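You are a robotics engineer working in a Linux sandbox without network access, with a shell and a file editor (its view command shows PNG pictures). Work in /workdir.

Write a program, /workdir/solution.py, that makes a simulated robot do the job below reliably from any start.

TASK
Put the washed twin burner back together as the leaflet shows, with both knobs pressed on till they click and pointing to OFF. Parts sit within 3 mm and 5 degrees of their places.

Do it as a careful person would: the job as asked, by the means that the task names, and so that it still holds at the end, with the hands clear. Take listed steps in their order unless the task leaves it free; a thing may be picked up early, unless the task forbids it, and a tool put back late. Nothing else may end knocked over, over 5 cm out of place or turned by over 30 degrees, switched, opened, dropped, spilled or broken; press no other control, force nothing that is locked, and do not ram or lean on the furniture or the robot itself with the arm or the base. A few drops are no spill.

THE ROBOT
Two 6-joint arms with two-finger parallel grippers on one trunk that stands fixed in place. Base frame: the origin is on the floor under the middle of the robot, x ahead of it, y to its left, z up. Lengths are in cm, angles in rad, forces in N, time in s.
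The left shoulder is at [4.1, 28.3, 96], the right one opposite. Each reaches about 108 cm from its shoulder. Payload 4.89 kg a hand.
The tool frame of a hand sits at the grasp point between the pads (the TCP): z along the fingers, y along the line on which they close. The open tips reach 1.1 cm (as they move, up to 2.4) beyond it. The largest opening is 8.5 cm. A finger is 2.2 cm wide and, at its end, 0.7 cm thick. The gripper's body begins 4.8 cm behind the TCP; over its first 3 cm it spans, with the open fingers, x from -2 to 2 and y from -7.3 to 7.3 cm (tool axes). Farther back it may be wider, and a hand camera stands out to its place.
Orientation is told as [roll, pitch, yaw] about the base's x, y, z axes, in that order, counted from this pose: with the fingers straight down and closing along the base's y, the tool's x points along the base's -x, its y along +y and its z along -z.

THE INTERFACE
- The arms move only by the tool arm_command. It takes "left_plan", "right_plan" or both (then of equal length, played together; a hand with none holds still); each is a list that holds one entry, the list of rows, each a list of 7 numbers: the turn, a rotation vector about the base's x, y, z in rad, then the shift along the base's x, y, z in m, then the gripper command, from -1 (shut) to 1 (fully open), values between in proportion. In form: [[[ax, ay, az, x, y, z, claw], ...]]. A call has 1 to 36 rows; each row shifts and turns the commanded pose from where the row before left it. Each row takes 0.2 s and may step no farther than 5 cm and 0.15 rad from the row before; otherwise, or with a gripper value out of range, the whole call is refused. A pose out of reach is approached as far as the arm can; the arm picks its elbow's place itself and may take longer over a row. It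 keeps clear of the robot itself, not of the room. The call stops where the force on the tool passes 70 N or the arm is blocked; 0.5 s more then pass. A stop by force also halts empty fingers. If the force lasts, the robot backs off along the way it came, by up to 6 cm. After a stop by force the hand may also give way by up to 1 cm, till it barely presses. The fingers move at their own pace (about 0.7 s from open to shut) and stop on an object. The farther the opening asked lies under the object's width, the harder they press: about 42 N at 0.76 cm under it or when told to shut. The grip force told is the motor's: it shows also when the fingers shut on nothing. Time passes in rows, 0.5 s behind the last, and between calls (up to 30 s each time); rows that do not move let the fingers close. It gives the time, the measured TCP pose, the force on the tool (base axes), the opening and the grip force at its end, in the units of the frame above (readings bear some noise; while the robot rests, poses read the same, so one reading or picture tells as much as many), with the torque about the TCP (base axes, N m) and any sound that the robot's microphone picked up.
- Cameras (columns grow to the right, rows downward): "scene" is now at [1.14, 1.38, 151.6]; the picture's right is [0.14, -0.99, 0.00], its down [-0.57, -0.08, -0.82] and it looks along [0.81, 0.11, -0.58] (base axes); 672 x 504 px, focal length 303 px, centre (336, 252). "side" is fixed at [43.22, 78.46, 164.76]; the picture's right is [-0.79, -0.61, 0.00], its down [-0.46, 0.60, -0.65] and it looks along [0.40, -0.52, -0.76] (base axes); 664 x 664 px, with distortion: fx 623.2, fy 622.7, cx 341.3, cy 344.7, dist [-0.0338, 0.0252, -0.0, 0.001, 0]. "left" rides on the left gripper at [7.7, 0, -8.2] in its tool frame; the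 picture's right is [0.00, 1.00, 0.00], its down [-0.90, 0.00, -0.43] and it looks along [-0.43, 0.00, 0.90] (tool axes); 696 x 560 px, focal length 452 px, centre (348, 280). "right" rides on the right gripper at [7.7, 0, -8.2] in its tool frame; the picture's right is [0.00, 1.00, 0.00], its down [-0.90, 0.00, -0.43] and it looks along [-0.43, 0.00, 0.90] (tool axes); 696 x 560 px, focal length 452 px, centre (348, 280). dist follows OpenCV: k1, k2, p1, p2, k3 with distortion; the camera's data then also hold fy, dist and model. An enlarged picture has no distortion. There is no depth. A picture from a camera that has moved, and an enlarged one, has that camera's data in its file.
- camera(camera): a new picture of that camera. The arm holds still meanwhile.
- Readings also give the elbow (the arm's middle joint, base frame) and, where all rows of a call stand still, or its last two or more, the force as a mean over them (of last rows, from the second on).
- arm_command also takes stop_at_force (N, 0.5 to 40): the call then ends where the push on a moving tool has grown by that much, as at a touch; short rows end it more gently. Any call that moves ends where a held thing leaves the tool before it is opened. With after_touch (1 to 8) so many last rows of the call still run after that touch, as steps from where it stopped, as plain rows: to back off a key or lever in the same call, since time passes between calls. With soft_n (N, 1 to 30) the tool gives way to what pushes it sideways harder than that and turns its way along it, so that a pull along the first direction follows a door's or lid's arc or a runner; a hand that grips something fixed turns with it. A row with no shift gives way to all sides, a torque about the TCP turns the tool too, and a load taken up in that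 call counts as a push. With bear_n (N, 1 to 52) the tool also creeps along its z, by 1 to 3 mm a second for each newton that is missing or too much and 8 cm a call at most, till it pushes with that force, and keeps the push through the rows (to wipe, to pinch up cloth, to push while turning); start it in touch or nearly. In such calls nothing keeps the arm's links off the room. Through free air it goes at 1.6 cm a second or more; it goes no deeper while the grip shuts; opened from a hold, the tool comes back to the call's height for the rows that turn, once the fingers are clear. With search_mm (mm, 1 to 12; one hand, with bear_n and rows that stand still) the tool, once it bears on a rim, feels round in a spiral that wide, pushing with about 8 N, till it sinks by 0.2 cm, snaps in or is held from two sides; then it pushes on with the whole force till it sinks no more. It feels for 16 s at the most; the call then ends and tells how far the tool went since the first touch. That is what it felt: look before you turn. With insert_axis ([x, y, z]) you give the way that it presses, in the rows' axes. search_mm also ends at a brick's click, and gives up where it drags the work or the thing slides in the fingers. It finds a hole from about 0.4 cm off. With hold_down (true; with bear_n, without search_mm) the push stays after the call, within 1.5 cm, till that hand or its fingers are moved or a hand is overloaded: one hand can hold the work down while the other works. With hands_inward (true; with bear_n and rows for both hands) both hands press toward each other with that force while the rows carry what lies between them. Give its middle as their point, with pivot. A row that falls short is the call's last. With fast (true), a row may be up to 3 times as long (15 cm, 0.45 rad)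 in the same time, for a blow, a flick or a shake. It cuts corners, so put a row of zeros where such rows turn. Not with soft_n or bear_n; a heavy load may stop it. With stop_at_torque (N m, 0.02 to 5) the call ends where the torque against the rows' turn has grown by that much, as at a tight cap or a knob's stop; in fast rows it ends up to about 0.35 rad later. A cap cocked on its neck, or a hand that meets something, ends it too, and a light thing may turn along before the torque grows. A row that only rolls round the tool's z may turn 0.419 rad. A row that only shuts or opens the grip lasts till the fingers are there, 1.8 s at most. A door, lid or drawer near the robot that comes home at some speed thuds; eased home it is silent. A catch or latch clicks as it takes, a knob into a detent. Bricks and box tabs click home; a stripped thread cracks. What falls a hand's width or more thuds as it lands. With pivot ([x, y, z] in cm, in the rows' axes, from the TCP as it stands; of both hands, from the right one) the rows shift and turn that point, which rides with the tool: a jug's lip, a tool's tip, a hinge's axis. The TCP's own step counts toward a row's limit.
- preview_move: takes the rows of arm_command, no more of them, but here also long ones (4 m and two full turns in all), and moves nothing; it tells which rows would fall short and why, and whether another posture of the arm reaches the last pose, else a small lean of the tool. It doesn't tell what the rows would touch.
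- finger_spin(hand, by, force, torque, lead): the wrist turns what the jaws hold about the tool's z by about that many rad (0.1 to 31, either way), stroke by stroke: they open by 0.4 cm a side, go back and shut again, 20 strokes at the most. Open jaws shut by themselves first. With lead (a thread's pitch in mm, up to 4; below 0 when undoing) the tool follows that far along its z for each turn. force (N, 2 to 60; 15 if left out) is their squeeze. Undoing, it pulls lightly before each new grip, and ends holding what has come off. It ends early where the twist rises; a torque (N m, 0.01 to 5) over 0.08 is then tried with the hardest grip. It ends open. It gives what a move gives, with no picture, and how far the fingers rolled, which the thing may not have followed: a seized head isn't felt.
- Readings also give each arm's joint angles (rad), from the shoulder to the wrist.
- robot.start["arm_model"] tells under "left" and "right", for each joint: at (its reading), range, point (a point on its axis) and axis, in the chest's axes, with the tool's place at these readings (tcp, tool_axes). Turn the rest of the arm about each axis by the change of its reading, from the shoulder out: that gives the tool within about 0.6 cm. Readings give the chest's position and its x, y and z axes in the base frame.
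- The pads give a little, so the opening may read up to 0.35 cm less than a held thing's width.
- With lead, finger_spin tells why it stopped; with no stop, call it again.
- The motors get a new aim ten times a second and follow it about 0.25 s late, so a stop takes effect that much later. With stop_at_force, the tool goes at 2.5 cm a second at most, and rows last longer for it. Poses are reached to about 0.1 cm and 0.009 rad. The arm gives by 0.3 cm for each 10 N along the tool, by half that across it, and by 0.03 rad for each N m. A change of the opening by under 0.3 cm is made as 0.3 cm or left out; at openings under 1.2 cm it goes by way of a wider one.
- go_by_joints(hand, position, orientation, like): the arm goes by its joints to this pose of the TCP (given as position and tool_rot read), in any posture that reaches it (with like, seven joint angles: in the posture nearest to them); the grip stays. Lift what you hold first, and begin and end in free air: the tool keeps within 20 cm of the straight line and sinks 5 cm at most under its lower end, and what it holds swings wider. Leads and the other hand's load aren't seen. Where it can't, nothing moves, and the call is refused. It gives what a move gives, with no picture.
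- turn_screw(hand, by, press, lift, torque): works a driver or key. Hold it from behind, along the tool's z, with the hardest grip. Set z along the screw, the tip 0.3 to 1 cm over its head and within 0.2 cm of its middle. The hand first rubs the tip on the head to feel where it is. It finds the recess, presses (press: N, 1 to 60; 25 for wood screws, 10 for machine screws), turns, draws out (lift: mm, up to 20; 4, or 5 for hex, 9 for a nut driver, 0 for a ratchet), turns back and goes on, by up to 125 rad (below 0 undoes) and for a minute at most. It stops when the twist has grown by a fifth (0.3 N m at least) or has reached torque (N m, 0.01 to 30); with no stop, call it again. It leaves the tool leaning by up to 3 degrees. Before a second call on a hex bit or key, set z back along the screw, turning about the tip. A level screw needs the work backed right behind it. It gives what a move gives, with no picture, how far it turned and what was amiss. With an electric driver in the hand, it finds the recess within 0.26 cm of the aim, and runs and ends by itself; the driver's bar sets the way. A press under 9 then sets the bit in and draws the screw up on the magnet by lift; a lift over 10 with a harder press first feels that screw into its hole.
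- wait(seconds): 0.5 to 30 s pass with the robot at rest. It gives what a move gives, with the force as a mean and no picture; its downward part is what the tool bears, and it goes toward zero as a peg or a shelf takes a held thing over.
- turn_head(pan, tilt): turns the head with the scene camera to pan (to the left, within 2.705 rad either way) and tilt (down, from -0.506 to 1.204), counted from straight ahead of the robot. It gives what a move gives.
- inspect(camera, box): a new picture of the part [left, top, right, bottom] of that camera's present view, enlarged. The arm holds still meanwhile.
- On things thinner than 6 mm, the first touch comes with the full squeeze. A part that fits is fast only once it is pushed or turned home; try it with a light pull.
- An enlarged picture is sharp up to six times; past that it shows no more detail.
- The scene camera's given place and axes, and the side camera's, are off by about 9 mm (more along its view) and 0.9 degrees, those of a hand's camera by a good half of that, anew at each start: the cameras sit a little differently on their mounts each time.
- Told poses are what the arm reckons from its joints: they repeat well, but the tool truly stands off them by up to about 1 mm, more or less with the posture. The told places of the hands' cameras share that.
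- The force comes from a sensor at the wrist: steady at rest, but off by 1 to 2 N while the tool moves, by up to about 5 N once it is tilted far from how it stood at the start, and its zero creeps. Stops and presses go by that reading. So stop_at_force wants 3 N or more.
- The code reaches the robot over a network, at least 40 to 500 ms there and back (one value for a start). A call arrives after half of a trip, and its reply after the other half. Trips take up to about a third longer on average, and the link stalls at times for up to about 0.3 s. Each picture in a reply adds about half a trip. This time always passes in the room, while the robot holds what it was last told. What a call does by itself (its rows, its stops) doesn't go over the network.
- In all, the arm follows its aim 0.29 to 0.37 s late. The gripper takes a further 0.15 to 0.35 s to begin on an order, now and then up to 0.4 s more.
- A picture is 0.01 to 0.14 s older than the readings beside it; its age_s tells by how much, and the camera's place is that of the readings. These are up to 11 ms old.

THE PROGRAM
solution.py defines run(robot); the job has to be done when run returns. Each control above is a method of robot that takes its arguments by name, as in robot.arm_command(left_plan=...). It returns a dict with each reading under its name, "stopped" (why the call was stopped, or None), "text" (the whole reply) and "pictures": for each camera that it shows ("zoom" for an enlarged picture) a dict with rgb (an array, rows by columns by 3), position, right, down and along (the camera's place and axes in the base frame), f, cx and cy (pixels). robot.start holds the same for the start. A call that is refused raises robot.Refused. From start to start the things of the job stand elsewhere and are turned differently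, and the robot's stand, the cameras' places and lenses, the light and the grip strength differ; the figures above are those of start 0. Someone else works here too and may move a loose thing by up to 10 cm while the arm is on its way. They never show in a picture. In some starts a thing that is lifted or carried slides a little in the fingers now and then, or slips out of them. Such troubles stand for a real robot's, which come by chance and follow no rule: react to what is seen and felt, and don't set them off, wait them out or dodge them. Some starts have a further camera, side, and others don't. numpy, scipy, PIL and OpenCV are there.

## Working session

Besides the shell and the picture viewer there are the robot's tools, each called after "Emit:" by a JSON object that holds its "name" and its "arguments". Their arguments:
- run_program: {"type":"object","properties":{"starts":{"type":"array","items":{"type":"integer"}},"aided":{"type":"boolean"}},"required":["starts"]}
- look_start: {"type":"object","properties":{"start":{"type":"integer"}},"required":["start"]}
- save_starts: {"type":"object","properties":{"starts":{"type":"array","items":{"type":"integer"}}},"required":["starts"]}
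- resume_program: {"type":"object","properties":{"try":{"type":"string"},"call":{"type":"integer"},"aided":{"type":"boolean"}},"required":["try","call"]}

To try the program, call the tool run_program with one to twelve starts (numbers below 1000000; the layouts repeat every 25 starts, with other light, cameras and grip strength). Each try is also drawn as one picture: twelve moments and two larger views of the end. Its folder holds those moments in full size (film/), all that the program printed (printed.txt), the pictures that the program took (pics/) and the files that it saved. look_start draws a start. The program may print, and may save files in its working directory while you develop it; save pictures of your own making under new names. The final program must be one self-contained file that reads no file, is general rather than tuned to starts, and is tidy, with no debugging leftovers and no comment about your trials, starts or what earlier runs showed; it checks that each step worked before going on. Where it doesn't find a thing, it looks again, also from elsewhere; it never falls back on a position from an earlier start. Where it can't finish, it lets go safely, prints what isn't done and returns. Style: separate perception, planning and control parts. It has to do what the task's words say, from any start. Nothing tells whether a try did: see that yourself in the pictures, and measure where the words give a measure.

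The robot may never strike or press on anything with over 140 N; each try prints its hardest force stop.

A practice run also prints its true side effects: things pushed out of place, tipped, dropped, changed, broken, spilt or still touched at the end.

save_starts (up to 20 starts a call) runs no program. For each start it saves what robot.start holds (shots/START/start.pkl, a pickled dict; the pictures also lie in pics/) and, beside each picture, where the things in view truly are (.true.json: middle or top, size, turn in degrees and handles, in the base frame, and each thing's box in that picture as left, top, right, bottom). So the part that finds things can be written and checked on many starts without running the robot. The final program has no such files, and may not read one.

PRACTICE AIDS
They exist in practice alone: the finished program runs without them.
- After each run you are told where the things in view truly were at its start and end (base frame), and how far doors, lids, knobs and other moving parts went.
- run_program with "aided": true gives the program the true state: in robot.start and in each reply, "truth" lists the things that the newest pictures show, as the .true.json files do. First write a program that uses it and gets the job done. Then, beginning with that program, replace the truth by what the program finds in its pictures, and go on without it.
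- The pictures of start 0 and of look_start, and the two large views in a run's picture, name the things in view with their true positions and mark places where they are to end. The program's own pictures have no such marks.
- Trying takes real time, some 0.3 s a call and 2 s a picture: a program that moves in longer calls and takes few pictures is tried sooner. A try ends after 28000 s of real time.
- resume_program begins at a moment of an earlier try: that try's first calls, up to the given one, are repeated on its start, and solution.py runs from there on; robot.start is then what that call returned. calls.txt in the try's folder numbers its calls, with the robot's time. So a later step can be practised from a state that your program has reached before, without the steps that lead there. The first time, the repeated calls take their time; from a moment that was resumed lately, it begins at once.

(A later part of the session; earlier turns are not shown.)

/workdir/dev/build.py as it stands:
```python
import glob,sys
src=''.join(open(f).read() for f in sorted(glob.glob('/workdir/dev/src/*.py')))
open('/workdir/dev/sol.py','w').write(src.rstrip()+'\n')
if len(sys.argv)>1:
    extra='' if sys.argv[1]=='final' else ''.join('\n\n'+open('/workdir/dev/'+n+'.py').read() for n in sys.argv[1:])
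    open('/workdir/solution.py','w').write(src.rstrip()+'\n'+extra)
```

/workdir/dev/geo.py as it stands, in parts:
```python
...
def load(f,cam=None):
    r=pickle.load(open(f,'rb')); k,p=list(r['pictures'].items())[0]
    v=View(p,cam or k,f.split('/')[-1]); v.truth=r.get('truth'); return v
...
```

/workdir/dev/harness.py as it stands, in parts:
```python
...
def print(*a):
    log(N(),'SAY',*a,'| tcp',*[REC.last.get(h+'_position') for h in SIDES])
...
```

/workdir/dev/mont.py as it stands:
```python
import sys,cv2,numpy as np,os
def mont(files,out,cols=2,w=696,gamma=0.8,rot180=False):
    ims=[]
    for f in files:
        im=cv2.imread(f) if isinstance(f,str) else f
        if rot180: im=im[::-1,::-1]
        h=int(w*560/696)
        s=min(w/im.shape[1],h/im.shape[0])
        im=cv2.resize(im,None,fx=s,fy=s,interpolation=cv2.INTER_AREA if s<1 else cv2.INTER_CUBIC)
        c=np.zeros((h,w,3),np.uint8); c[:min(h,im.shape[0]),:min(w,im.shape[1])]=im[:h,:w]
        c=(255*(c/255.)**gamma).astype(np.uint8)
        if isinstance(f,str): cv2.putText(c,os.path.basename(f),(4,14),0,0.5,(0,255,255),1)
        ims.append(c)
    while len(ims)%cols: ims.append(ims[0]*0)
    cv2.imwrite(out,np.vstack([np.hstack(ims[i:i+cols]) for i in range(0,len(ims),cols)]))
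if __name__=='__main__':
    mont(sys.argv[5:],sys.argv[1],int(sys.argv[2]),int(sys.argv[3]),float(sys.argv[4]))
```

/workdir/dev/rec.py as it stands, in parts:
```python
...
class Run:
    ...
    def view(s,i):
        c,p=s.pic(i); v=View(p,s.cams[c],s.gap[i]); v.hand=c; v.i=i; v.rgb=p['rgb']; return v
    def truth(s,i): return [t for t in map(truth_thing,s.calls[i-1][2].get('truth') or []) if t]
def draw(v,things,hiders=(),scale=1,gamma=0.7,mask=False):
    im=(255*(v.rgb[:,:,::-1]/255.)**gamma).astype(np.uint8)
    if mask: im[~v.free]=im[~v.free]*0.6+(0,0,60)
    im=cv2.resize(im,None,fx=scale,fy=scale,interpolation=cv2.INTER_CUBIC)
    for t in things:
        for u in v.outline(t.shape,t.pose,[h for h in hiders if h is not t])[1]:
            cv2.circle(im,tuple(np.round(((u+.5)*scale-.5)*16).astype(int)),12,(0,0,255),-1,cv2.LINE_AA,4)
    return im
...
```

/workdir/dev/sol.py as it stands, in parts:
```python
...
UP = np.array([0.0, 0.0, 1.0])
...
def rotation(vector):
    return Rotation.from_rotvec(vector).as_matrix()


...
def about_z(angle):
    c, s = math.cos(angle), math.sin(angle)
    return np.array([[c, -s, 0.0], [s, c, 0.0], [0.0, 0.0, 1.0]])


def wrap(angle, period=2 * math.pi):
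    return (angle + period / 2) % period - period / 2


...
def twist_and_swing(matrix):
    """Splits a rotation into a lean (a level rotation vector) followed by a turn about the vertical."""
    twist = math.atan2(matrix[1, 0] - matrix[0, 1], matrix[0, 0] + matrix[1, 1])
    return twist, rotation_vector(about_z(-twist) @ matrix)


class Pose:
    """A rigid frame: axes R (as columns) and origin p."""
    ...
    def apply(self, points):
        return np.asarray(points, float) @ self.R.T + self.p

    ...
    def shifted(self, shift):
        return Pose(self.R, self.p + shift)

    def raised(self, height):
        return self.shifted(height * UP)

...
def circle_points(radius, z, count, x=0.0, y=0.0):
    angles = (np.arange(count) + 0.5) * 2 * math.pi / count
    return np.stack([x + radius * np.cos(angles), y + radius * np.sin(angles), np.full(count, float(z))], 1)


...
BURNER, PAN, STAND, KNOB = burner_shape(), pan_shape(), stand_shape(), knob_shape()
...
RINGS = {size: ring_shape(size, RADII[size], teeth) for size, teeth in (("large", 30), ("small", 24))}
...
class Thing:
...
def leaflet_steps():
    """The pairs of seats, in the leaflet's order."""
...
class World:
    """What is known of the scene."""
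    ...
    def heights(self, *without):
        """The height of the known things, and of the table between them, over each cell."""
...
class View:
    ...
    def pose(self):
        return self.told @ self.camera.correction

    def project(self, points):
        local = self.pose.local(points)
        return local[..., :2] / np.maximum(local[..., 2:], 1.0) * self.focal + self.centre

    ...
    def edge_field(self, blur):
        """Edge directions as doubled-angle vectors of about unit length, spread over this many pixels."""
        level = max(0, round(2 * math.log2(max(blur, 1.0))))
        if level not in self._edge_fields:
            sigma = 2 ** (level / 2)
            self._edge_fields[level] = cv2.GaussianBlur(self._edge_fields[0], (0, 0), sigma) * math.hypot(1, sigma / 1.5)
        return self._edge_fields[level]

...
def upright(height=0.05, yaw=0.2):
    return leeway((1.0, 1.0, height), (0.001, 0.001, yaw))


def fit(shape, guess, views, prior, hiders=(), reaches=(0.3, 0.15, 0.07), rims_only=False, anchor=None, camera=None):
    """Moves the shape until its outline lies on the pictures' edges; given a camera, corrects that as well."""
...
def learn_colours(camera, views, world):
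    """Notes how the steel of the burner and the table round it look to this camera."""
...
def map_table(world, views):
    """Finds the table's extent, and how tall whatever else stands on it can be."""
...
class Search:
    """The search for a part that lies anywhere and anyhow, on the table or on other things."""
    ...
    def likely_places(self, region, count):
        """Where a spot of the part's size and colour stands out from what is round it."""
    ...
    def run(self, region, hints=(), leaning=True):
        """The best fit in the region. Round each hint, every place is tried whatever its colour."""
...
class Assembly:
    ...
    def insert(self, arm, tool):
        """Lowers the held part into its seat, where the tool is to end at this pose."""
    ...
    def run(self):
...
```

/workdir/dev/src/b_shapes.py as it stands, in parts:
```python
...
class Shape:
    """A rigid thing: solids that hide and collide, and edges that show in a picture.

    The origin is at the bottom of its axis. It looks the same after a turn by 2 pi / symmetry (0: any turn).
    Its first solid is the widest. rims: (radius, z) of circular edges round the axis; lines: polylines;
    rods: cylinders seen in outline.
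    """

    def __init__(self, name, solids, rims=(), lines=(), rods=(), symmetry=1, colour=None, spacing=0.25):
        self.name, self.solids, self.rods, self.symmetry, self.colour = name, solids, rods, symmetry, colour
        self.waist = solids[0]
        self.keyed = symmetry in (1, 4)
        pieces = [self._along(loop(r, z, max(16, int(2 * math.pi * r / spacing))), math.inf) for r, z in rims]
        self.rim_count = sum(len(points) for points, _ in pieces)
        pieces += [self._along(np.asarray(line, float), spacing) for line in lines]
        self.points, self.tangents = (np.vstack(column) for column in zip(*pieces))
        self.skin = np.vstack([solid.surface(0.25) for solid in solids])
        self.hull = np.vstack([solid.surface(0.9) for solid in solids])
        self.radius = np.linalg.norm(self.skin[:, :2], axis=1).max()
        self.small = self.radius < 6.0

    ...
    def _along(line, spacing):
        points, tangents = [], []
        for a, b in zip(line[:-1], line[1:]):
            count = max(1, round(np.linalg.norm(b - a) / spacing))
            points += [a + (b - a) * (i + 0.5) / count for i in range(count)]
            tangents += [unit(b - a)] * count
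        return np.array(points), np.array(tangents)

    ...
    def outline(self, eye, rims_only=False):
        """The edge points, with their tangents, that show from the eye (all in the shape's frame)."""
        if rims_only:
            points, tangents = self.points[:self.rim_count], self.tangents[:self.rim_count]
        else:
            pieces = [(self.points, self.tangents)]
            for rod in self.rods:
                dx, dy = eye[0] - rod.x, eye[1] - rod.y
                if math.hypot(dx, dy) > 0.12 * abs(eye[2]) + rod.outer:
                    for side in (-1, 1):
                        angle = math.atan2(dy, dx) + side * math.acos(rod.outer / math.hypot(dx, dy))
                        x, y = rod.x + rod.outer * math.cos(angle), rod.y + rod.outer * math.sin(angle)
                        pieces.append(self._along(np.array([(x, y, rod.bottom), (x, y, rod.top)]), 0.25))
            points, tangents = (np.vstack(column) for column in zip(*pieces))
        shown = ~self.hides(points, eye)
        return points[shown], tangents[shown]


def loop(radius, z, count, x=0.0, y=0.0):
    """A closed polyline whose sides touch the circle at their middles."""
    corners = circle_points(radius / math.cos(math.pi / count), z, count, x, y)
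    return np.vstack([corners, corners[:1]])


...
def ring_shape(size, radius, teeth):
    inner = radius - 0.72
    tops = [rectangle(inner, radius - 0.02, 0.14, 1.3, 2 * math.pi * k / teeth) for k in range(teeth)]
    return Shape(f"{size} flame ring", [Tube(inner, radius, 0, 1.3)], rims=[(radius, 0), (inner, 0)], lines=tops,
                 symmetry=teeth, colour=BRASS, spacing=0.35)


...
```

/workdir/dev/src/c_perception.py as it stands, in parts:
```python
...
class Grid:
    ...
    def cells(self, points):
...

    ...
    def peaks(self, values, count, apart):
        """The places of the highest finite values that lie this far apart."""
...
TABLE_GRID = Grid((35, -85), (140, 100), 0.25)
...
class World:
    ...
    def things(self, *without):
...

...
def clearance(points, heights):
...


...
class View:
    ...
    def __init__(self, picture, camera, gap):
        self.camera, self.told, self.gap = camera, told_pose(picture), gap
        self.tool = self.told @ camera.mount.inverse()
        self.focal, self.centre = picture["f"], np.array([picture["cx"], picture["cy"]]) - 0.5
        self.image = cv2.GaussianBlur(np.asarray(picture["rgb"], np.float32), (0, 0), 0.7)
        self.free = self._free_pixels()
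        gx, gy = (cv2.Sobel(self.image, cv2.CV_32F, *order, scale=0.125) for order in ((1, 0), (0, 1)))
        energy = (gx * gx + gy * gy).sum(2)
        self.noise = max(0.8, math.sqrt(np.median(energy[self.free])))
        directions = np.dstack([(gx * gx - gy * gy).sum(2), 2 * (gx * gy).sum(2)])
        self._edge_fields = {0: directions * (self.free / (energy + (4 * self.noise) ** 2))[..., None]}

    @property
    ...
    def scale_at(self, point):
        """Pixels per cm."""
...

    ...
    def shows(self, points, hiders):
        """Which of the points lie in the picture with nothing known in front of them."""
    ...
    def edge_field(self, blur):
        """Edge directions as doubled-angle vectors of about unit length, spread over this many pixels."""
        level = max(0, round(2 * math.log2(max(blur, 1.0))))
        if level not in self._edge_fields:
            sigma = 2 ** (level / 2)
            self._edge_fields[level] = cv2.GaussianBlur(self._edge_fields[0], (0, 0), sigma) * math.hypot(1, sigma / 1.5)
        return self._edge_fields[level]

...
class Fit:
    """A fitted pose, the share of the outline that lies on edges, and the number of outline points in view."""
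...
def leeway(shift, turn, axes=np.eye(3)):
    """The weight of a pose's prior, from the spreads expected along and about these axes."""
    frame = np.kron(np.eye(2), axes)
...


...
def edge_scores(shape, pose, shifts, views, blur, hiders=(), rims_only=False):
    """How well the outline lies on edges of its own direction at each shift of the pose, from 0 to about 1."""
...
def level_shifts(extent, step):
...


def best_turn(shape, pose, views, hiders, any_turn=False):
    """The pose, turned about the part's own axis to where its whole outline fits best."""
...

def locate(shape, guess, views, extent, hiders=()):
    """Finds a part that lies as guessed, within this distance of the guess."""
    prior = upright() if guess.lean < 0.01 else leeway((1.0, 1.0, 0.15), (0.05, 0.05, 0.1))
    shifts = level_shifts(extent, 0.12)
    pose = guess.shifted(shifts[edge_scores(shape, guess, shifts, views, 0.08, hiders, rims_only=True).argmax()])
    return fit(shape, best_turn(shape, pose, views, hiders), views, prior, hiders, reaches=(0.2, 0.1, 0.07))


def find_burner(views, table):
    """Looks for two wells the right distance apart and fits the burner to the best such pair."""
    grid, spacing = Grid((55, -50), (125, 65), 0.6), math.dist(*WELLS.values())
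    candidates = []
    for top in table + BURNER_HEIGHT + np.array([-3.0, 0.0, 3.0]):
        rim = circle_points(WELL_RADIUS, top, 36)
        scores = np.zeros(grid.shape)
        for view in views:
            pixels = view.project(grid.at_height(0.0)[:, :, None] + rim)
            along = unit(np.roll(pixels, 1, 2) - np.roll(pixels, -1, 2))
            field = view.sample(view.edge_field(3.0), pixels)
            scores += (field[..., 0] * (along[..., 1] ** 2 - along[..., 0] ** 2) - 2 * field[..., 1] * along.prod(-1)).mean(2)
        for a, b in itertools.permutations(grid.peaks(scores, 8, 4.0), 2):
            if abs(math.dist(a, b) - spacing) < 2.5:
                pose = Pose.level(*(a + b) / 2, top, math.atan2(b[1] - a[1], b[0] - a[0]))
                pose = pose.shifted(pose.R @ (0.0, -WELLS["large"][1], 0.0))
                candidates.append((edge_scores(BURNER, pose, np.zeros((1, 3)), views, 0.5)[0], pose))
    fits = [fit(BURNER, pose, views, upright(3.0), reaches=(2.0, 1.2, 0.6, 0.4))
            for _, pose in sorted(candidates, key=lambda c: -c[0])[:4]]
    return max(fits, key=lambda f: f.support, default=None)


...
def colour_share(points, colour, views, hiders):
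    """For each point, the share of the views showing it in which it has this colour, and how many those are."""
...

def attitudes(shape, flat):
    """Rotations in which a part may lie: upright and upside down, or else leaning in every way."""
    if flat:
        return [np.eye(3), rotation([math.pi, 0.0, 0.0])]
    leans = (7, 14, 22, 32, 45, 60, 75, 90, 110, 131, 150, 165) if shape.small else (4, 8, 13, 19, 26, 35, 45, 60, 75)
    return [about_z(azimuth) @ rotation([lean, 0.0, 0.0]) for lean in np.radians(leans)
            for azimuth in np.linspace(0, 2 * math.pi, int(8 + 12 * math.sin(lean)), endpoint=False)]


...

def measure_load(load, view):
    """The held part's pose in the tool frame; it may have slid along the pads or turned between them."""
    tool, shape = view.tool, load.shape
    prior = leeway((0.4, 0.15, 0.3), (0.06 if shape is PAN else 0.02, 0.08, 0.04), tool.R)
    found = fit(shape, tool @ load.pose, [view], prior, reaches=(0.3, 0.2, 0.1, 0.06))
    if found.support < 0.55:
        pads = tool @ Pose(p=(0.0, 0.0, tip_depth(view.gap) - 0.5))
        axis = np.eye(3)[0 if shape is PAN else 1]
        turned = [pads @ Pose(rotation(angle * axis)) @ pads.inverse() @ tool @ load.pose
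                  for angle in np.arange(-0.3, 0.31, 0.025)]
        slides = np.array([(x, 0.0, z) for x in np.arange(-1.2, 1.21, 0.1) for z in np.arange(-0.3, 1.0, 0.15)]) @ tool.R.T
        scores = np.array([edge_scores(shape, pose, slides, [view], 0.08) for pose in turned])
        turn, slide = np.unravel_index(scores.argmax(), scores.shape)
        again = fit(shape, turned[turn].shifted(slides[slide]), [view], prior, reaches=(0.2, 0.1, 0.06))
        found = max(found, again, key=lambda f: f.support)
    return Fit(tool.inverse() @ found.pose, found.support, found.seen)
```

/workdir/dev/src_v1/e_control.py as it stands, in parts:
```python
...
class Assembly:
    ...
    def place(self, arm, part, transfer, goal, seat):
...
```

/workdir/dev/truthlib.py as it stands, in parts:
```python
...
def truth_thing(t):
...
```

```bash
cd /workdir/dev; cat > t13.py <<'E'
import pickle,numpy as np,sys
np.set_printoptions(precision=2,suppress=True,linewidth=160)
s,c=pickle.load(open('/workdir/runs/%s/rec.pkl'%sys.argv[1],'rb'))
h=sys.argv[2]
aim=np.array(s[h+'_position'],float)
for i,(n,kw,r) in enumerate(c,1):
    if n=='arm_command' and h+'_plan' in kw:
        rows=np.array(kw[h+'_plan'][0]); aim=aim+rows[:,3:6].sum(0)*100
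        mv=np.linalg.norm(rows[:,3:6],axis=1)*100
        last=mv[mv>1e-6][-1] if (mv>1e-6).any() else 0
        e=np.array(r[h+'_position'])-aim
        if int(sys.argv[3])<=i<=int(sys.argv[4]): print(i,'last %.2f'%last,e,'S' if 'stop_at_force' in kw else '',(r['stopped'] or '')[-50:], 'NOW' if 'commanded pose' in r['text'] else '')
        if r['stopped'] or 'commanded pose is now' in r['text']: aim=np.array(r[h+'_position'],float)
E
python3 t13.py 010_start5 left 65 137
```

```text
66 last 2.29 [-0.09 -0.02  0.14]   
68 last 0.68 [-0.04 -0.04  0.1 ]   
69 last 0.20 [-0.04 -0.04  0.08] S  
71 last 0.00 [-0.03 -0.03  0.1 ]   
72 last 0.00 [-0.12 -0.08  0.07]   
74 last 1.15 [-0.11 -0.07  0.07]   
76 last 0.52 [-0.1 -0.1  0.1]   
77 last 0.05 [-0.11 -0.15  0.1 ]   
78 last 0.05 [-0.12 -0.08  0.05]   
79 last 0.05 [-0.13 -0.03  0.05]   
80 last 0.05 [-0.12 -0.1   0.05]   
81 last 0.19 [-0.14 -0.03  0.11] S es on the row's line, as far along as the tool got NOW
82 last 0.00 [ 0.01 -0.1   0.1 ]   
83 last 2.25 [ 0.03 -0.13  0.03]   
85 last 1.01 [-0.06 -0.01  0.05]   
86 last 2.21 [-0.02  0.    0.05]   
88 last 0.65 [-0.04  0.02  0.06]   
89 last 0.20 [-0.03  0.    0.02] S  
91 last 0.00 [-0.03  0.    0.02]   
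92 last 0.02 [-0.01 -0.04  0.04]   
94 last 1.20 [-0.02  0.02  0.03]   
96 last 0.54 [-0.01  0.02  0.06]   
97 last 0.19 [-0.05  0.01  0.16] S  
98 last 0.00 [-0.04  0.03  0.03]   
99 last 2.25 [-0.02 -0.01  0.04]   
101 last 2.44 [0.04 0.   0.07]   
103 last 0.64 [0.06 0.02 0.03]   
104 last 0.20 [0.04 0.03 0.06] S  
106 last 0.00 [0.03 0.02 0.06]   
107 last 1.18 [-0.01  0.1   0.09]   
108 last 0.70 [-0.04  0.06  0.02]   
110 last 0.22 [-0.02  0.06  0.06]   
112 last 0.53 [-0.05  0.06  0.03]   
113 last 0.03 [-0.08  0.07  0.03]   
114 last 0.03 [0.01 0.09 0.01]   
115 last 0.06 [-0.01  0.1  -0.  ]   
116 last 0.20 [-0.01  0.12  0.1 ] S  
117 last 0.00 [-0.04  0.1  -0.01]   
118 last 2.25 [-0.02  0.03  0.01]   
120 last 2.16 [0.04 0.02 0.06]   
121 last 0.00 [0.05 0.02 0.08]   
123 last 0.64 [ 0.01 -0.    0.02]   
124 last 0.20 [0.03 0.02 0.03] S  
126 last 0.00 [0.03 0.02 0.05]   
127 last 0.66 [0.05 0.02 0.05]   
128 last 0.70 [ 0.1  -0.04  0.03]   
130 last 0.21 [0.13 0.01 0.  ]   
132 last 0.51 [ 0.1  -0.03  0.08]   
133 last 0.04 [0.13 0.06 0.07]   
134 last 0.07 [0.17 0.   0.03]   
135 last 0.05 [0.09 0.07 0.02]   
136 last 0.08 [0.15 0.02 0.02]   
137 last 0.16 [ 0.18 -0.    0.69] S es on the row's line, as far along as the tool got NOW
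```

```bash
cd /workdir/dev; cat > t8.py <<'E'
from rec import *
import time
np.set_printoptions(precision=2,suppress=True,linewidth=160)
def world_of(r):
    idx=sorted(r.file)[:16]; V=[r.view(i) for i in idx]
    w=World(); T={}
    for i in idx:
        for t in r.truth(i): T[(t.shape.name,tuple(t.pose.p.round(1)))]=t
    T=list(T.values()); b=[t for t in T if t.shape is BURNER][0]
    w.burner=Thing(BURNER,fit(BURNER,b.pose,V[:6],upright(3.0)).pose); w.table=w.burner.pose.p[2]-7
    for k in (0,8): learn_colours(V[k].camera,V[k:k+6],w)
    return w,V,T
if __name__=='__main__':
  for name in sys.argv[1:]:
    r=Run(name); w,V,T=world_of(r); t0=time.time()
    map_table(w,V); out=[]
    for seats in leaflet_steps():
        for seat in seats:
            f=Search(seat.shape,V,w).upright_on_table() if hasattr(Search,'upright_on_table') else Search(seat.shape,V,w).run(w.tabletop&(w.heights()<w.table+3),leaning=False)
            t=min([t for t in T if t.shape is seat.shape],key=lambda t:np.linalg.norm(t.pose.p-f.pose.p))
            yaw=math.degrees(wrap(f.pose.yaw-t.pose.yaw,2*math.pi/seat.shape.symmetry)) if seat.shape.keyed else 0
            bad=np.linalg.norm(f.pose.p-t.pose.p)>0.45 or abs(yaw)>4 or f.pose.lean>0.01
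            out.append('%.2f'%f.support+('!(%s %s lean %.0f yaw %.0f)'%(seat.shape.name,f.pose.p-t.pose.p,math.degrees(f.pose.lean),yaw) if bad else ''))
            if f.support>0.5: w.parts.append(Thing(seat.shape,f.pose))
    print(name,' '.join(out),'t %.0f'%(time.time()-t0),flush=True)
E
cat > t14.py <<'E'
from t8 import *
r=Run(sys.argv[1]); w,V,T=world_of(r); map_table(w,V)
print([(t.shape.name,t.pose.p) for t in T if t.shape in (PAN,STAND)])
for sh in (PAN,STAND): print(Search(sh,V,w).likely_places(w.tabletop&(w.heights()<w.table+3),4))
pal=np.array([(80,160,80),(0,0,0),(160,160,160),(255,0,0),(0,200,255)],np.uint8)
ims=[]
for i in (6,7,14,15): ims+=[draw(V[i],[]),pal[V[i].colours]]
mont(ims,'/workdir/view/m.png',4,450,1.0)
E
python3 t14.py 010_start3
```

```text
[('drip pan', array([69.4, 53.4, 74. ])), ('pan stand', array([100.6,  51.4,  74. ])), ('drip pan', array([ 74.5, -22.8,  74. ])), ('pan stand', array([104.6, -22. ,  74. ]))]
[array([ 74.5, -23. ]), array([69.25, 53.75]), array([124.75, -26.75]), array([115.  , -29.75])]
[array([100.5,  51.5]), array([104.5 , -21.75]), array([89.25, 41.  ]), array([116.5,  11. ])]
```

View /workdir/view/m.png

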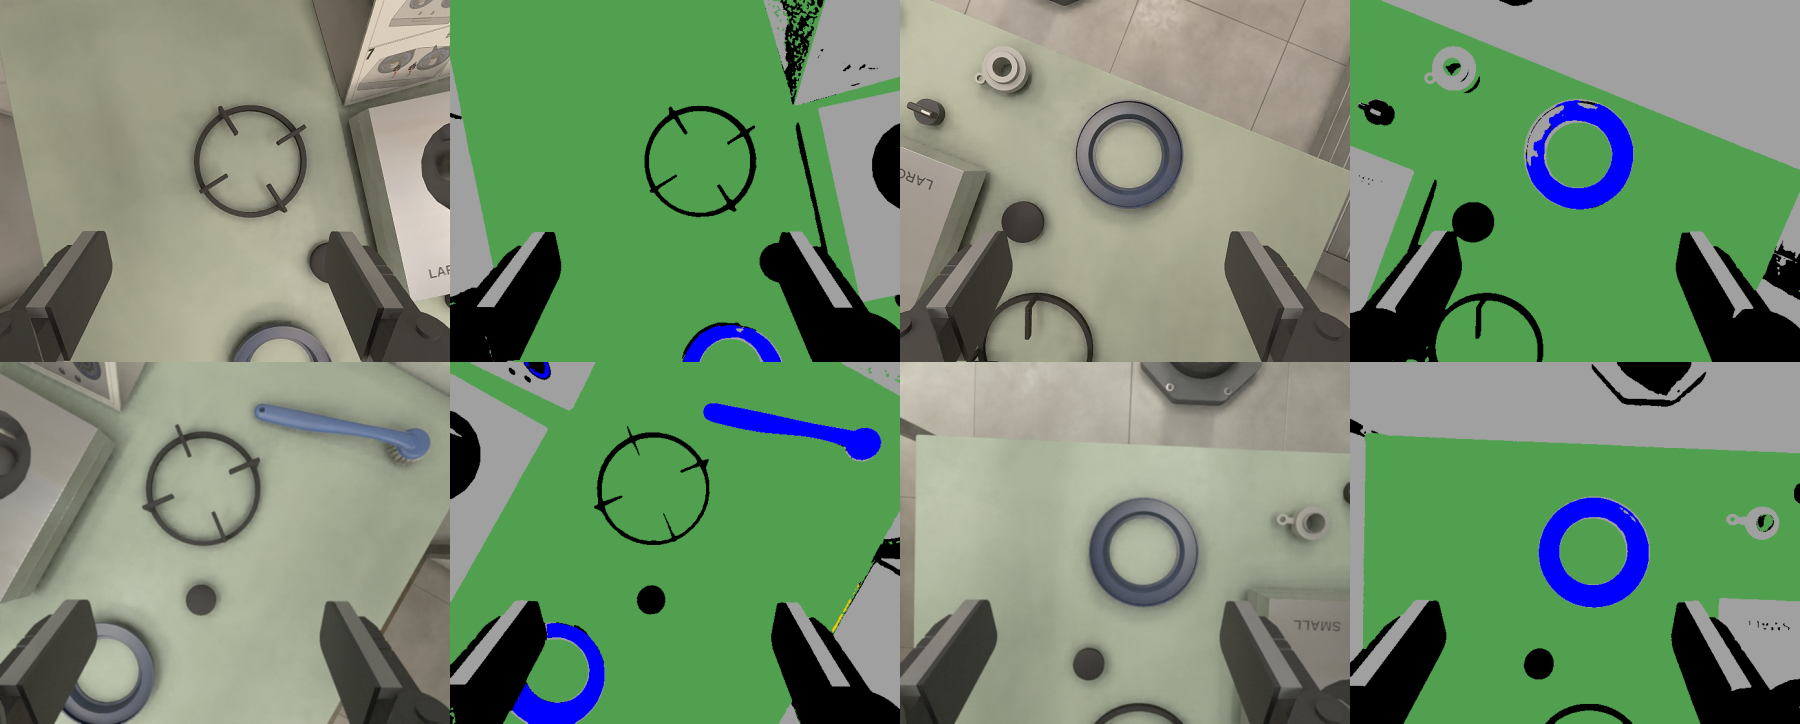

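```bash
cd /workdir/dev; cp -r src src_v2; python3 - <<'E'
import re
p='src/b_shapes.py'; s=open(p).read()
s=s.replace('''    Its first solid is the widest. rims: (radius, z) of circular edges round the axis; lines: polylines;
    rods: cylinders seen in outline.
    """

    def __init__(self, name, solids, rims=(), lines=(), rods=(), symmetry=1, colour=None, spacing=0.25):
''','''    Its first solid is the widest. rims: (radius, z) of circular edges round the axis; dashed: such edges with gaps,
    used while its turn is not known; lines: polylines; rods: cylinders seen in outline.
    """

    def __init__(self, name, solids, rims=(), dashed=(), lines=(), rods=(), symmetry=1, colour=None, spacing=0.25):
''')
s=s.replace('''        pieces = [self._along(loop(r, z, max(16, int(2 * math.pi * r / spacing))), math.inf) for r, z in rims]
        self.rim_count = sum(len(points) for points, _ in pieces)
        pieces += [self._along(np.asarray(line, float), spacing) for line in lines]
        self.points, self.tangents = (np.vstack(column) for column in zip(*pieces))
''','''        rims, dashed = ([self._along(loop(r, z, max(16, int(2 * math.pi * r / spacing))), math.inf) for r, z in circles]
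                        for circles in (rims, dashed))
        self._round_edges = rims + dashed
        self._edges = rims + [self._along(np.asarray(line, float), spacing) for line in lines]
''')
s=s.replace('''        if rims_only:
            points, tangents = self.points[:self.rim_count], self.tangents[:self.rim_count]
        else:
            pieces = [(self.points, self.tangents)]
            for rod in self.rods:
                dx, dy = eye[0] - rod.x, eye[1] - rod.y
                if math.hypot(dx, dy) > 0.12 * abs(eye[2]) + rod.outer:
                    for side in (-1, 1):
                        angle = math.atan2(dy, dx) + side * math.acos(rod.outer / math.hypot(dx, dy))
                        x, y = rod.x + rod.outer * math.cos(angle), rod.y + rod.outer * math.sin(angle)
                        pieces.append(self._along(np.array([(x, y, rod.bottom), (x, y, rod.top)]), 0.25))
            points, tangents = (np.vstack(column) for column in zip(*pieces))
        shown''','''        pieces = list(self._round_edges if rims_only else self._edges)
        for rod in self.rods:
            dx, dy = eye[0] - rod.x, eye[1] - rod.y
            if math.hypot(dx, dy) > 0.12 * abs(eye[2]) + rod.outer:
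                for side in (-1, 1):
                    angle = math.atan2(dy, dx) + side * math.acos(rod.outer / math.hypot(dx, dy))
                    x, y = rod.x + rod.outer * math.cos(angle), rod.y + rod.outer * math.sin(angle)
                    pieces.append(self._along(np.array([(x, y, rod.bottom), (x, y, rod.top)]), 0.25))
        points, tangents = (np.vstack(column) for column in zip(*pieces))
        shown''')
s=s.replace('''rims=[(radius, 0), (inner, 0)], lines=tops,
                 symmetry=teeth, colour=BRASS, spacing=0.35)''','''rims=[(radius, 0), (inner, 0)],
                 dashed=[(radius - 0.02, 1.3), (inner, 1.3)], lines=tops, symmetry=teeth, colour=BRASS, spacing=0.35)''')
open(p,'w').write(s)

p='src/c_perception.py'; s=open(p).read()
a=s.index('def locate('); b=s.index('def find_burner')
s=s[:a]+'''def locate(shape, guess, views, extent, hiders=(), any_turn=False):
    """Finds a part that lies as guessed, within this distance of the guess."""
    prior = upright() if abs(guess.R[2, 2]) > 0.9999 else leeway((1.0, 1.0, 0.15), (0.05, 0.05, 0.1))
    shifts = level_shifts(extent, 0.12)
    pose = guess.shifted(shifts[edge_scores(shape, guess, shifts, views, 0.08, hiders, rims_only=True).argmax()])
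    return fit(shape, best_turn(shape, pose, views, hiders, any_turn), views, prior, hiders, reaches=(0.2, 0.1, 0.07))


'''+s[b:]
a=s.index('def attitudes('); b=s.index('def measure_load')
s=s[:a]+'''UPRIGHT, UPSIDE_DOWN = np.eye(3), rotation([math.pi, 0.0, 0.0])


def leaning_attitudes(shape):
    leans = (7, 14, 22, 32, 45, 60, 75, 90, 110, 131, 150, 165) if shape.small else (4, 8, 13, 19, 26, 35, 45, 60, 75)
    return [about_z(azimuth) @ rotation([lean, 0.0, 0.0]) for lean in np.radians(leans)
            for azimuth in np.linspace(0, 2 * math.pi, int(8 + 12 * math.sin(lean)), endpoint=False)]


def best_fit(fits):
    return max(fits, key=lambda found: found.support, default=Fit(Pose(), 0.0, 0))


class Search:
    """The search for a part that lies anywhere and anyhow, on the table or on other things."""
    CERTAIN, CONVINCING, PLAUSIBLE = 0.7, 0.55, 0.35

    def __init__(self, shape, views, world, *without):
        self.shape, self.views, self.world, self.others = shape, views, world, world.things(*without)
        heights, disc = world.heights(*without), TABLE_GRID.disc(0.35)
        self.lowest, self.highest = cv2.erode(heights, disc), cv2.dilate(heights, disc)
        self.ground = cv2.morphologyEx(heights, cv2.MORPH_OPEN, TABLE_GRID.disc(1.0))

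    def likely_places(self, region, count):
        """Where a spot of the part's size and colour, not owed to a known part, stands out from what is round it."""
        waist, share = self.shape.waist, np.zeros(TABLE_GRID.shape, np.float32)
        alike = [thing for thing in self.others if thing.shape.colour == self.shape.colour]
        wider = cv2.dilate(region.astype(np.uint8), np.ones((1 + 8 * int(waist.outer + 2),) * 2, np.uint8)) > 0
        for thing in alike:
            wider[TABLE_GRID.cells(thing.pose.apply(thing.shape.skin))] = False
        points = np.dstack([TABLE_GRID.xy, self.ground + 0.8])[wider]
        share[wider] = colour_share(points, self.shape.colour, self.views, [self.world.burner] + alike)[0]
        body = TABLE_GRID.disc(waist.outer, waist.inner - 0.3)
        surround = TABLE_GRID.disc(waist.outer + 1.8, waist.outer + 0.6)
        inside, outside = (cv2.filter2D(share, -1, kernel / kernel.sum()) for kernel in (body, surround))
        return TABLE_GRID.peaks(np.where(region & (inside - outside > 0.08), inside - outside, -np.inf), count, waist.outer)

    def views_of(self, place, count=3):
        """The views that show most of the place, the nearer ones first."""
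        centre = np.append(place[:2], self.ground[TABLE_GRID.cells(place)] + 1.0)
        points = centre + circle_points(self.shape.waist.outer, 0.0, 16)
        merits = [view.shows(points, [self.world.burner]).mean() ** 2 * view.scale_at(centre) for view in self.views]
        return [self.views[i] for i in np.argsort(merits)[::-1][:count] if merits[i] > 0]

    def guesses(self, place, extent, attitudes):
        """For each attitude, the resting pose near the place in which the rims lie best on edges: (score, pose)."""
        shape, views = self.shape, self.views_of(place)
        step = 0.14 + 0.04 * shape.radius if len(attitudes) <= 2 else 0.2 + 0.07 * shape.radius
        for attitude in attitudes:
            pose, shifts = Pose(attitude, np.append(place, 0.0) - attitude @ shape.middle), level_shifts(extent, step)
            sunk = -clearance(pose.apply(shape.hull[::3]) + shifts[:, None], self.lowest)
            shifts[:, 2] = sunk
            for level in np.unique(np.rint((sunk - sunk.min()) / 4.0)):
                some = shifts[np.rint((sunk - sunk.min()) / 4.0) == level]
                base = some[np.linalg.norm(some[:, :2], axis=1).argmin()]
                scores = edge_scores(shape, pose.shifted(base), some - base, views, 0.5 * step, [self.world.burner], True)
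                best = pose.shifted(some[scores.argmax()])
                yield scores.max() * self.likeness(best, views, [self.world.burner]), best

    def likeness(self, pose, views, hiders):
        """Up to 1 where the pictures show the part's colour at this pose; 0 where its twin is known to lie."""
        middle = pose.apply(self.shape.middle)
        if any(thing.shape is self.shape and math.dist(thing.middle[:2], middle[:2]) < 2.0 for thing in self.others):
            return 0.0
        share, count = colour_share(pose.apply(self.shape.core), self.shape.colour, views, hiders)
        return min(1.0, 0.2 + 1.1 * (share * count).sum() / max(count.sum(), 8))

    def refine(self, pose):
        """The pose fitted to the pictures, and its merit: the edges' support, less what speaks against it."""
        shape, views, hiders = self.shape, self.views_of(pose.p, 4), self.others
        if not views:
            return Fit(pose, 0.0, 0)
        loose = leeway((1.0, 1.0, 0.4), (0.12, 0.12, 0.12))
        if abs(pose.R[2, 2]) > 0.9999:
            pose = locate(shape, pose, views, 0.5, hiders, any_turn=True).pose
        else:
            pose = fit(shape, pose, views, loose, hiders, (0.25 + 0.05 * shape.radius, 0.3, 0.15), rims_only=True).pose
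            pose = best_turn(shape, pose, views, hiders, any_turn=True)
        found = fit(shape, pose, views, loose, hiders, (0.2, 0.1, 0.07))
        hull = found.pose.apply(shape.hull)
        astray = max(0.0, -clearance(hull, self.lowest) - 0.25, clearance(hull, self.highest) - 0.25)
        merit = found.support * min(found.seen / 60, self.likeness(found.pose, views, hiders)) - 0.5 * min(astray, 0.6)
        return Fit(self.levelled(found.pose), merit, found.seen)

    def levelled(self, pose):
        """A pose that is all but level, made level and laid on what is right under it."""
        pole = math.copysign(1.0, pose.R[2, 2]) * UP
        if pose.R[:, 2] @ pole < math.cos(0.06 if self.shape.small else 0.025):
            return pose
        twist = twist_and_swing(pose.R if pole[2] > 0 else pose.R @ UPSIDE_DOWN)[0]
        pose = Pose(about_z(twist) @ (UPRIGHT if pole[2] > 0 else UPSIDE_DOWN), pose.p)
        gap = clearance(pose.apply(self.shape.hull), self.lowest)
        return pose.raised(-gap) if abs(gap) < 0.35 else pose

    def best_of(self, places, extent, attitudes, count):
        guesses = [guess for place in places for guess in self.guesses(place, extent, attitudes)]
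        return best_fit(self.refine(pose) for _, pose in sorted(guesses, key=lambda guess: -guess[0])[:count])

    def upright_on_table(self):
        region = self.world.tabletop & (self.ground < self.world.table + 3.0)
        return self.best_of(self.likely_places(region, 4), 1.5, [UPRIGHT], 3)

    def anyhow(self, region, hints=()):
        """The best fit in the region. Round each hint, every place is tried."""
        places = self.likely_places(region, 4)
        tiles = [hint[:2] + shift[:2] for hint in hints for shift in level_shifts(8.0, 4.0)]
        fits = [self.best_of(places, 1.5, [UPRIGHT, UPSIDE_DOWN], 4), self.best_of(tiles, 3.0, [UPRIGHT, UPSIDE_DOWN], 4)]
        if best_fit(fits).support < self.CERTAIN + 0.1:
            places = places[:3] + [fits[1].pose.apply(self.shape.middle)[:2]] * bool(tiles)
            fits += [self.best_of([place], 1.5, leaning_attitudes(self.shape), 5) for place in places]
        return best_fit(fits)


'''+s[b:]
open(p,'w').write(s)
E
python3 build.py; (python3 t8.py 010_start3 010_start8 010_start5 010_start9 010_start18 010_start20 008_start0 008_start1 008_start2 > /tmp/a.txt 2>&1 &  python3 t8.py 009_start{3,4,6,7,10,11,12,13,28} > /tmp/b.txt 2>&1; wait); cat /tmp/a.txt /tmp/b.txt
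```

```text
010_start3 0.96 0.79 0.97 0.91 0.88 0.88 0.96 0.95 0.94 0.89 0.87 0.80 t 32
010_start8 0.96 0.93 0.96 0.88 0.43!(large flame ring [ 0.51  0.74 -0.  ] lean 0 yaw 0) 0.93 0.96 0.93 0.90 0.43!(pan stand [ 0.34  0.7  -0.  ] lean 0 yaw 5) 0.92 0.88 t 31
010_start5 0.84 0.73 0.85 0.81 0.88 0.83 0.93 0.97 0.94 0.89 0.91 0.82 t 28
010_start9 0.97 0.80 0.90 0.96 0.94 0.94 0.97 0.96 0.93 0.85 0.90 0.90 t 26
010_start18 0.88 0.88 0.94 0.82 0.89 0.88 0.83 0.85 0.92 0.88 0.86 0.72 t 28
010_start20 0.81 0.78 0.86 0.88 0.84 0.80 0.94 0.85 0.83 0.82 0.90 0.85 t 31
008_start0 0.95 0.88 0.90 0.94 0.98 0.99 0.96 0.97 0.93 0.92 0.93 0.91 t 26
008_start1 0.82 0.78 0.93 0.91 0.89 0.92 0.96 0.94 0.92 0.84 0.85 0.77 t 28
008_start2 0.94 0.89 0.94 0.91 0.97 0.97 0.97 0.96 0.96 0.91 0.93 0.86 t 28
Traceback (most recent call last):
  File "/workdir/dev/t8.py", line 15, in <module>
    r=Run(name); w,V,T=world_of(r); t0=time.time()
                       ~~~~~~~~^^^
  File "/workdir/dev/t8.py", line 5, in world_of
    idx=sorted(r.file)[:16]; V=[r.view(i) for i in idx]
                                ~~~~~~^^^
  File "/workdir/dev/rec.py", line 27, in view
    c,p=s.pic(i); v=View(p,s.cams[c],s.gap[i]); v.hand=c; v.i=i; v.rgb=p['rgb']; return v
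                           ~~~~~~^^^
KeyError: 'scene'
```

```bash
cd /workdir/dev; grep -E "calib|burner \(|search" ../runs/010_start8/log.txt | cut -c1-170 | head -8; cat > t14.py <<'E'
from t8 import *
r=Run(sys.argv[1]); w,V,T=world_of(r); map_table(w,V)
ims=[]
for sh,sel in ((RINGS['large'],0),(STAND,0),(STAND,1)):
    t=[t for t in T if t.shape is sh][sel]; S=Search(sh,V,w); vs=S.views_of(t.pose.p,4)
    print(sh.name,t.pose.p,[(v.i,v.hand,round(locate(sh,t.pose,[v],1.5,any_turn=True).support,2),locate(sh,t.pose,[v],1.5,any_turn=True).pose.p-t.pose.p) for v in vs])
print([(t.shape.name[:9],t.pose.p) for t in T])
E
python3 t14.py 010_start8;  python3 - <<'E'
import sys; sys.path.insert(0,'/workdir/dev')
from rec import *
r=Run('009_start3'); print([(i,list(r.calls[i-1][2]['pictures'])) for i in sorted(r.file)[:18]])
E
```

```text
#3 burner (array([91.5,  9.1, 81. ]), -1.66, 0.95)
#13 calib [ 0.305 -0.544  0.131 -0.009 -0.013  0.004] sup 0.98 err [ 0.01 -0.04 -0.  ] yaw -0.3 tilt 0
#30 calib [ 0.221  0.113  0.927 -0.002 -0.004  0.002] sup 0.98 err [ 0.15 -0.07 -0.1 ] yaw -0.4 tilt 0
   #34 search drip pan merit 0.97 893 mid [ 75.86 -35.33  75.17] lean 0 cpu 1 
   #34 search drip pan merit 0.93 744 mid [67.77 46.26 75.17] lean 0 cpu 1 
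   #34 search large burner head merit 0.96 976 mid [67.69 26.45 75.52] lean 0 cpu 5 
   #34 search small burner head merit 0.89 725 mid [ 71.13 -14.49  75.52] lean 0 cpu 5 
   #34 search large flame ring merit 0.63 900 mid [68.98  1.95 75.25] lean 4 cpu 1 
large flame ring [68.7  2.  74. ] [(28, 'right', 0.97, array([ 0.1 , -0.03,  0.  ])), (22, 'right', 0.99, array([ 0.16, -0.02, -0.  ])), (24, 'right', 0.99, array([ 0.18, -0.01, -0.  ])), (20, 'right', 0.97, array([ 0.18, -0.03, -0.  ]))]
pan stand [103.3  55.9  74. ] [(15, 'left', 0.9, array([-0.06, -0.04, -0.02])), (3, 'left', 0.92, array([-0.03,  0.06,  0.  ])), (17, 'left', 0.99, array([0.04, 0.01, 0.  ]))]
pan stand [ 98.6 -32.2  74. ] [(32, 'right', 0.96, array([ 0.06, -0.09, -0.04])), (20, 'right', 0.95, array([ 0.2 , -0.16, -0.  ])), (34, 'right', 0.94, array([ 0.1 , -0.08, -0.01])), (3, 'left', 0.98, array([ 0.07, -0.22,  0.  ]))]
[('burner', array([91.3,  8.8, 81. ])), ('drip pan', array([67.8, 46.3, 74. ])), ('large bur', array([67.72, 26.53, 74.  ])), ('large fla', array([68.7,  2. , 74. ])), ('large bur', array([89.6, 37.4, 74. ])), ('pan stand', array([103.3,  55.9,  74. ])), ('drip pan', array([ 75.8, -35.3,  74. ])), ('small bur', array([ 71.03, -14.4 ,  74.  ])), ('small fla', array([66.5, 14.6, 74. ])), ('small bur', array([ 81.7, -21.9,  74. ])), ('pan stand', array([ 98.6, -32.2,  74. ])), ('knob', array([84.3, 44.8, 74. ])), ('knob', array([ 67.1, -22.5,  74. ]))]
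[(3, ['scene']), (8, ['right']), (16, ['right']), (24, ['right']), (32, ['right']), (40, ['right']), (48, ['right']), (56, ['right']), (67, ['right']), (73, ['left']), (81, ['left']), (92, ['left']), (97, ['left']), (105, ['left']), (113, ['left']), (121, ['left']), (129, ['left']), (137, ['left'])]
```

```bash
cd /workdir/dev; cat > t14.py <<'E'
from t8 import *
r=Run(sys.argv[1]); w,V,T=world_of(r); map_table(w,V)
for sh,sel in ((RINGS['large'],0),(STAND,0),(STAND,1)):
    t=[t for t in T if t.shape is sh][sel]; S=Search(sh,V,w)
    for p in S.likely_places(w.tabletop&(S.ground<w.table+3),4):
        if math.dist(p,t.pose.p[:2])<5:
            g=list(S.guesses(p,1.5,[UPRIGHT])); print(sh.name,t.pose.p,p,[(round(s,2),q.p,S.refine(q).support) for s,q in g],[v.i for v in S.views_of(p)])
E
python3 t14.py 010_start8
```

```text
large flame ring [68.7  2.  74. ] [68.75  2.  ] [(np.float64(0.35), array([69.52,  2.77, 74.  ]), np.float32(0.42683527))] [28, 22, 24]
large flame ring [68.7  2.  74. ] [65.5 -1. ] [(np.float64(0.01), array([63.96, -1.51, 74.  ]), np.float32(0.009911894))] [28, 22, 20]
large flame ring [68.7  2.  74. ] [73.   3.5] [(np.float64(0.01), array([74.02,  4.52, 74.  ]), np.float32(0.029411767))] [11, 28, 22]
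pan stand [103.3  55.9  74. ] [103.25  55.75] [(np.float64(0.93), array([103.25,  55.75,  74.  ]), 0.8967851099830795)] [15, 3, 17]
pan stand [ 98.6 -32.2  74. ] [ 98.5  -32.25] [(np.float64(0.67), array([ 98.97, -31.3 ,  74.  ]), np.float32(0.42635068))] [32, 20, 34]
```

```bash
cd /workdir/dev; cat > t14.py <<'E'
from t8 import *
r=Run(sys.argv[1]); w,V,T=world_of(r); map_table(w,V)
ims=[]
for sh,sel,step in ((RINGS['large'],0,.256),(STAND,1,.47)):
    t=[t for t in T if t.shape is sh][sel]; S=Search(sh,V,w); vs=S.views_of(t.pose.p)
    sh_=np.array([(x*step,y*step,0) for x in range(-3,4) for y in range(-3,4)])
    print(edge_scores(sh,t.pose,sh_,vs,step/2,[w.burner],True).reshape(7,7),[v.noise for v in vs], S.lowest[TABLE_GRID.cells(t.pose.p)])
    v=vs[0]; c=v.project(t.pose.p).astype(int); R=int(v.scale_at(t.pose.p)*sh.radius*1.4)
    f=np.linalg.norm(v.edge_field(step/2*v.scale_at(t.pose.p)),axis=2)
    crop=lambda a:cv2.resize(a[max(0,c[1]-R):c[1]+R,max(0,c[0]-R):c[0]+R],(400,400))
    ims+=[crop(draw(v,[t])),crop(cv2.cvtColor(np.clip(f*150,0,255).astype(np.uint8),cv2.COLOR_GRAY2BGR))]
cv2.imwrite('/workdir/view/m.png',np.hstack(ims))
E
python3 t14.py 010_start8
```

```text
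[[0.11 0.07 0.06 0.09 0.15 0.22 0.25]
 [0.12 0.04 0.01 0.02 0.07 0.19 0.29]
 [0.13 0.03 0.06 0.11 0.1  0.17 0.33]
 [0.18 0.1  0.28 0.45 0.29 0.23 0.39]
 [0.28 0.2  0.38 0.57 0.39 0.31 0.47]
 [0.39 0.3  0.34 0.42 0.4  0.44 0.57]
 [0.44 0.44 0.42 0.46 0.5  0.57 0.62]] [0.9305492542458373, 0.9677389467870031, 0.9912821626676744] 73.999954
[[0.55 0.65 0.73 0.74 0.71 0.64 0.54]
 [0.67 0.79 0.9  0.94 0.92 0.84 0.71]
 [0.75 0.89 0.95 1.01 1.04 1.   0.85]
 [0.8  0.94 0.99 1.14 1.06 1.07 0.9 ]
 [0.81 0.94 0.97 1.03 1.06 1.05 0.9 ]
 [0.75 0.86 0.93 1.   1.06 1.   0.84]
 [0.63 0.75 0.85 0.94 0.96 0.89 0.73]] [0.9714998471784644, 1.0936637299438257, 0.9931963799994072] 73.999954
```

View /workdir/view/m.png

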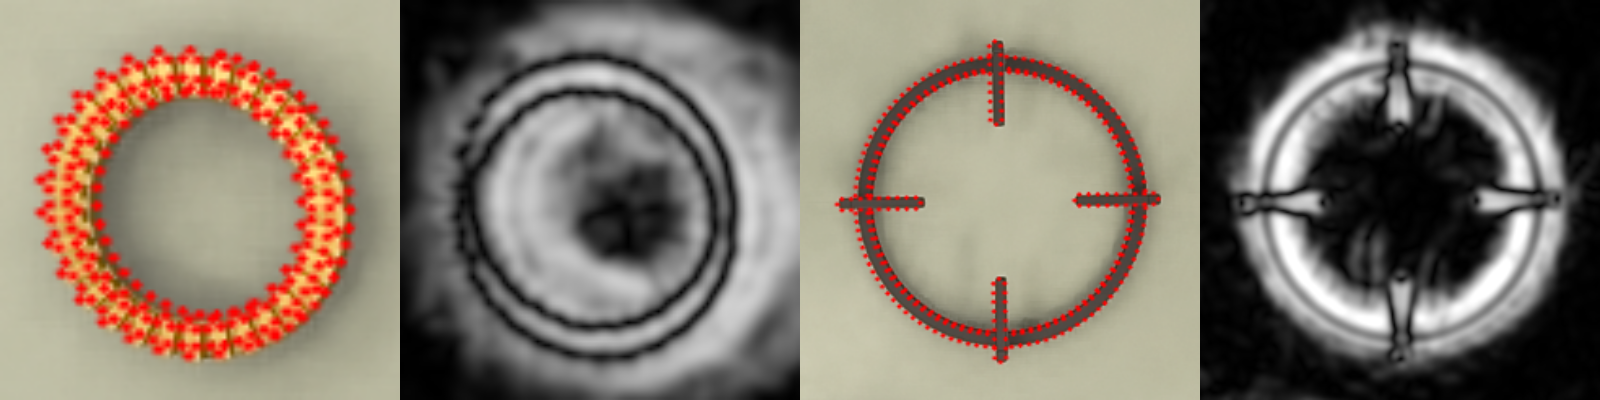

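```bash
cd /workdir/dev; python3 - <<'E'
p='src/c_perception.py'; s=open(p).read()
s=s.replace('''        self._edge_fields = {0: directions * (self.free / (energy + (4 * self.noise) ** 2))[..., None]}
''','''        crest = np.maximum(np.sqrt(energy) - cv2.GaussianBlur(np.sqrt(energy), (0, 0), 2.0), 0.0) ** 2
        self._edge_fields = {0: directions * (self.free * crest / (crest + self.noise ** 2) / (energy + 1e-6))[..., None]}
''')
s=s.replace('''math.hypot(1, sigma / 1.5)''','''math.hypot(1, sigma / 1.1)''')
s=s.replace('''"""Edge directions as doubled-angle vectors of about unit length, spread over this many pixels."""''','''"""The directions of sharp edges as doubled-angle vectors of about unit length, spread over this many pixels."""''')
open(p,'w').write(s)
E
python3 build.py; python3 t14.py 010_start8; cat > t15.py <<'E'
from rec import *
for name in sys.argv[1:]:
    r=Run(name); i=sorted(r.file)[0]; c=r.cams['left'].correction; r.cams['left'].correction=Pose(); v=r.view(i)
    f=find_burner([v],75.0); t=[t for t in r.truth(i) if t.shape is BURNER][0]
    print(name,round(f.support,2),(f.pose.p-t.pose.p).round(1),round(wrap(f.pose.yaw-t.pose.yaw),2),end=' | ')
E
(python3 t8.py 010_start3 010_start8 010_start5 010_start9 010_start18  > /tmp/a.txt 2>&1 &  (python3 t8.py 010_start20 008_start{0,1,2,3}; python3 t15.py 010_start{3,5,8,9,18,20} 008_start{0,1,2,3}) > /tmp/b.txt 2>&1; wait); cat /tmp/a.txt /tmp/b.txt
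```

```text
[[-0.03 -0.07 -0.06 -0.04 -0.02  0.01  0.03]
 [-0.03 -0.08 -0.08 -0.08 -0.07 -0.01  0.04]
 [-0.02 -0.09 -0.08 -0.06 -0.08 -0.02  0.06]
 [ 0.   -0.07  0.03  0.15  0.01 -0.03  0.08]
 [ 0.04 -0.04  0.05  0.17  0.01 -0.01  0.12]
 [ 0.09  0.02  0.    0.03  0.02  0.08  0.17]
 [ 0.11  0.09  0.05  0.07  0.11  0.14  0.15]] [0.9305492542458373, 0.9677389467870031, 0.9912821626676744] 73.999954
[[0.28 0.33 0.37 0.37 0.34 0.3  0.25]
 [0.34 0.43 0.51 0.51 0.49 0.42 0.33]
 [0.39 0.52 0.55 0.59 0.58 0.53 0.39]
 [0.42 0.57 0.64 0.79 0.62 0.59 0.42]
 [0.41 0.54 0.59 0.65 0.63 0.56 0.41]
 [0.37 0.46 0.54 0.58 0.6  0.49 0.38]
 [0.3  0.38 0.44 0.5  0.48 0.41 0.31]] [0.9714998471784644, 1.0936637299438257, 0.9931963799994072] 73.999954
010_start3 0.96 0.80 0.97 0.90 0.88 0.88 0.96 0.95 0.94 0.88 0.87 0.80 t 50
010_start8 0.96 0.93 0.96 0.88 0.97 0.93 0.96 0.93 0.93 0.90 0.93 0.88 t 45
010_start5 0.84 0.73 0.85 0.81 0.88 0.82 0.93 0.97 0.94 0.90 0.91 0.82 t 41
010_start9 0.97 0.80 0.90 0.96 0.94 0.94 0.97 0.95 0.93 0.85 0.91 0.89 t 42
010_start18 0.88 0.88 0.94 0.82 0.89 0.90 0.83 0.85 0.92 0.88 0.86 0.72 t 42
010_start20 0.81 0.78 0.86 0.88 0.83 0.77 0.94 0.85 0.83 0.82 0.90 0.85 t 44
008_start0 0.95 0.87 0.90 0.94 0.98 0.99 0.96 0.97 0.93 0.92 0.93 0.91 t 43
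008_start1 0.83 0.78 0.93 0.91 0.89 0.91 0.96 0.94 0.92 0.84 0.84 0.77 t 46
008_start2 0.94 0.89 0.94 0.91 0.97 0.97 0.97 0.96 0.95 0.91 0.93 0.86 t 44
008_start3 0.98 0.81 0.89 0.90 0.88 0.87 0.93 0.98 0.92 0.85 0.88 0.76 t 47
010_start3 0.99 [-0.5 -0.1  0. ] -0.0 | 010_start5 0.94 [-0.2 -0.2  0.7] 0.0 | 010_start8 0.95 [ 0.2  0.3 -0. ] -0.0 | 010_start9 0.95 [-0.3  0.1  0.2] 0.0 | 010_start18 0.94 [-0.  -0.2 -1.3] 0.0 | 010_start20 0.9 [-0.2 -0.4  0.3] 0.0 | 008_start0 0.92 [ 0.  -0.  -0.5] -0.0 | 008_start1 0.96 [ 0.3 -0.  -0.2] -0.01 | 008_start2 0.97 [-0.4  0.4  0.3] -0.01 | 008_start3 0.97 [-0.5 -0.1  0. ] -0.0 | 
```

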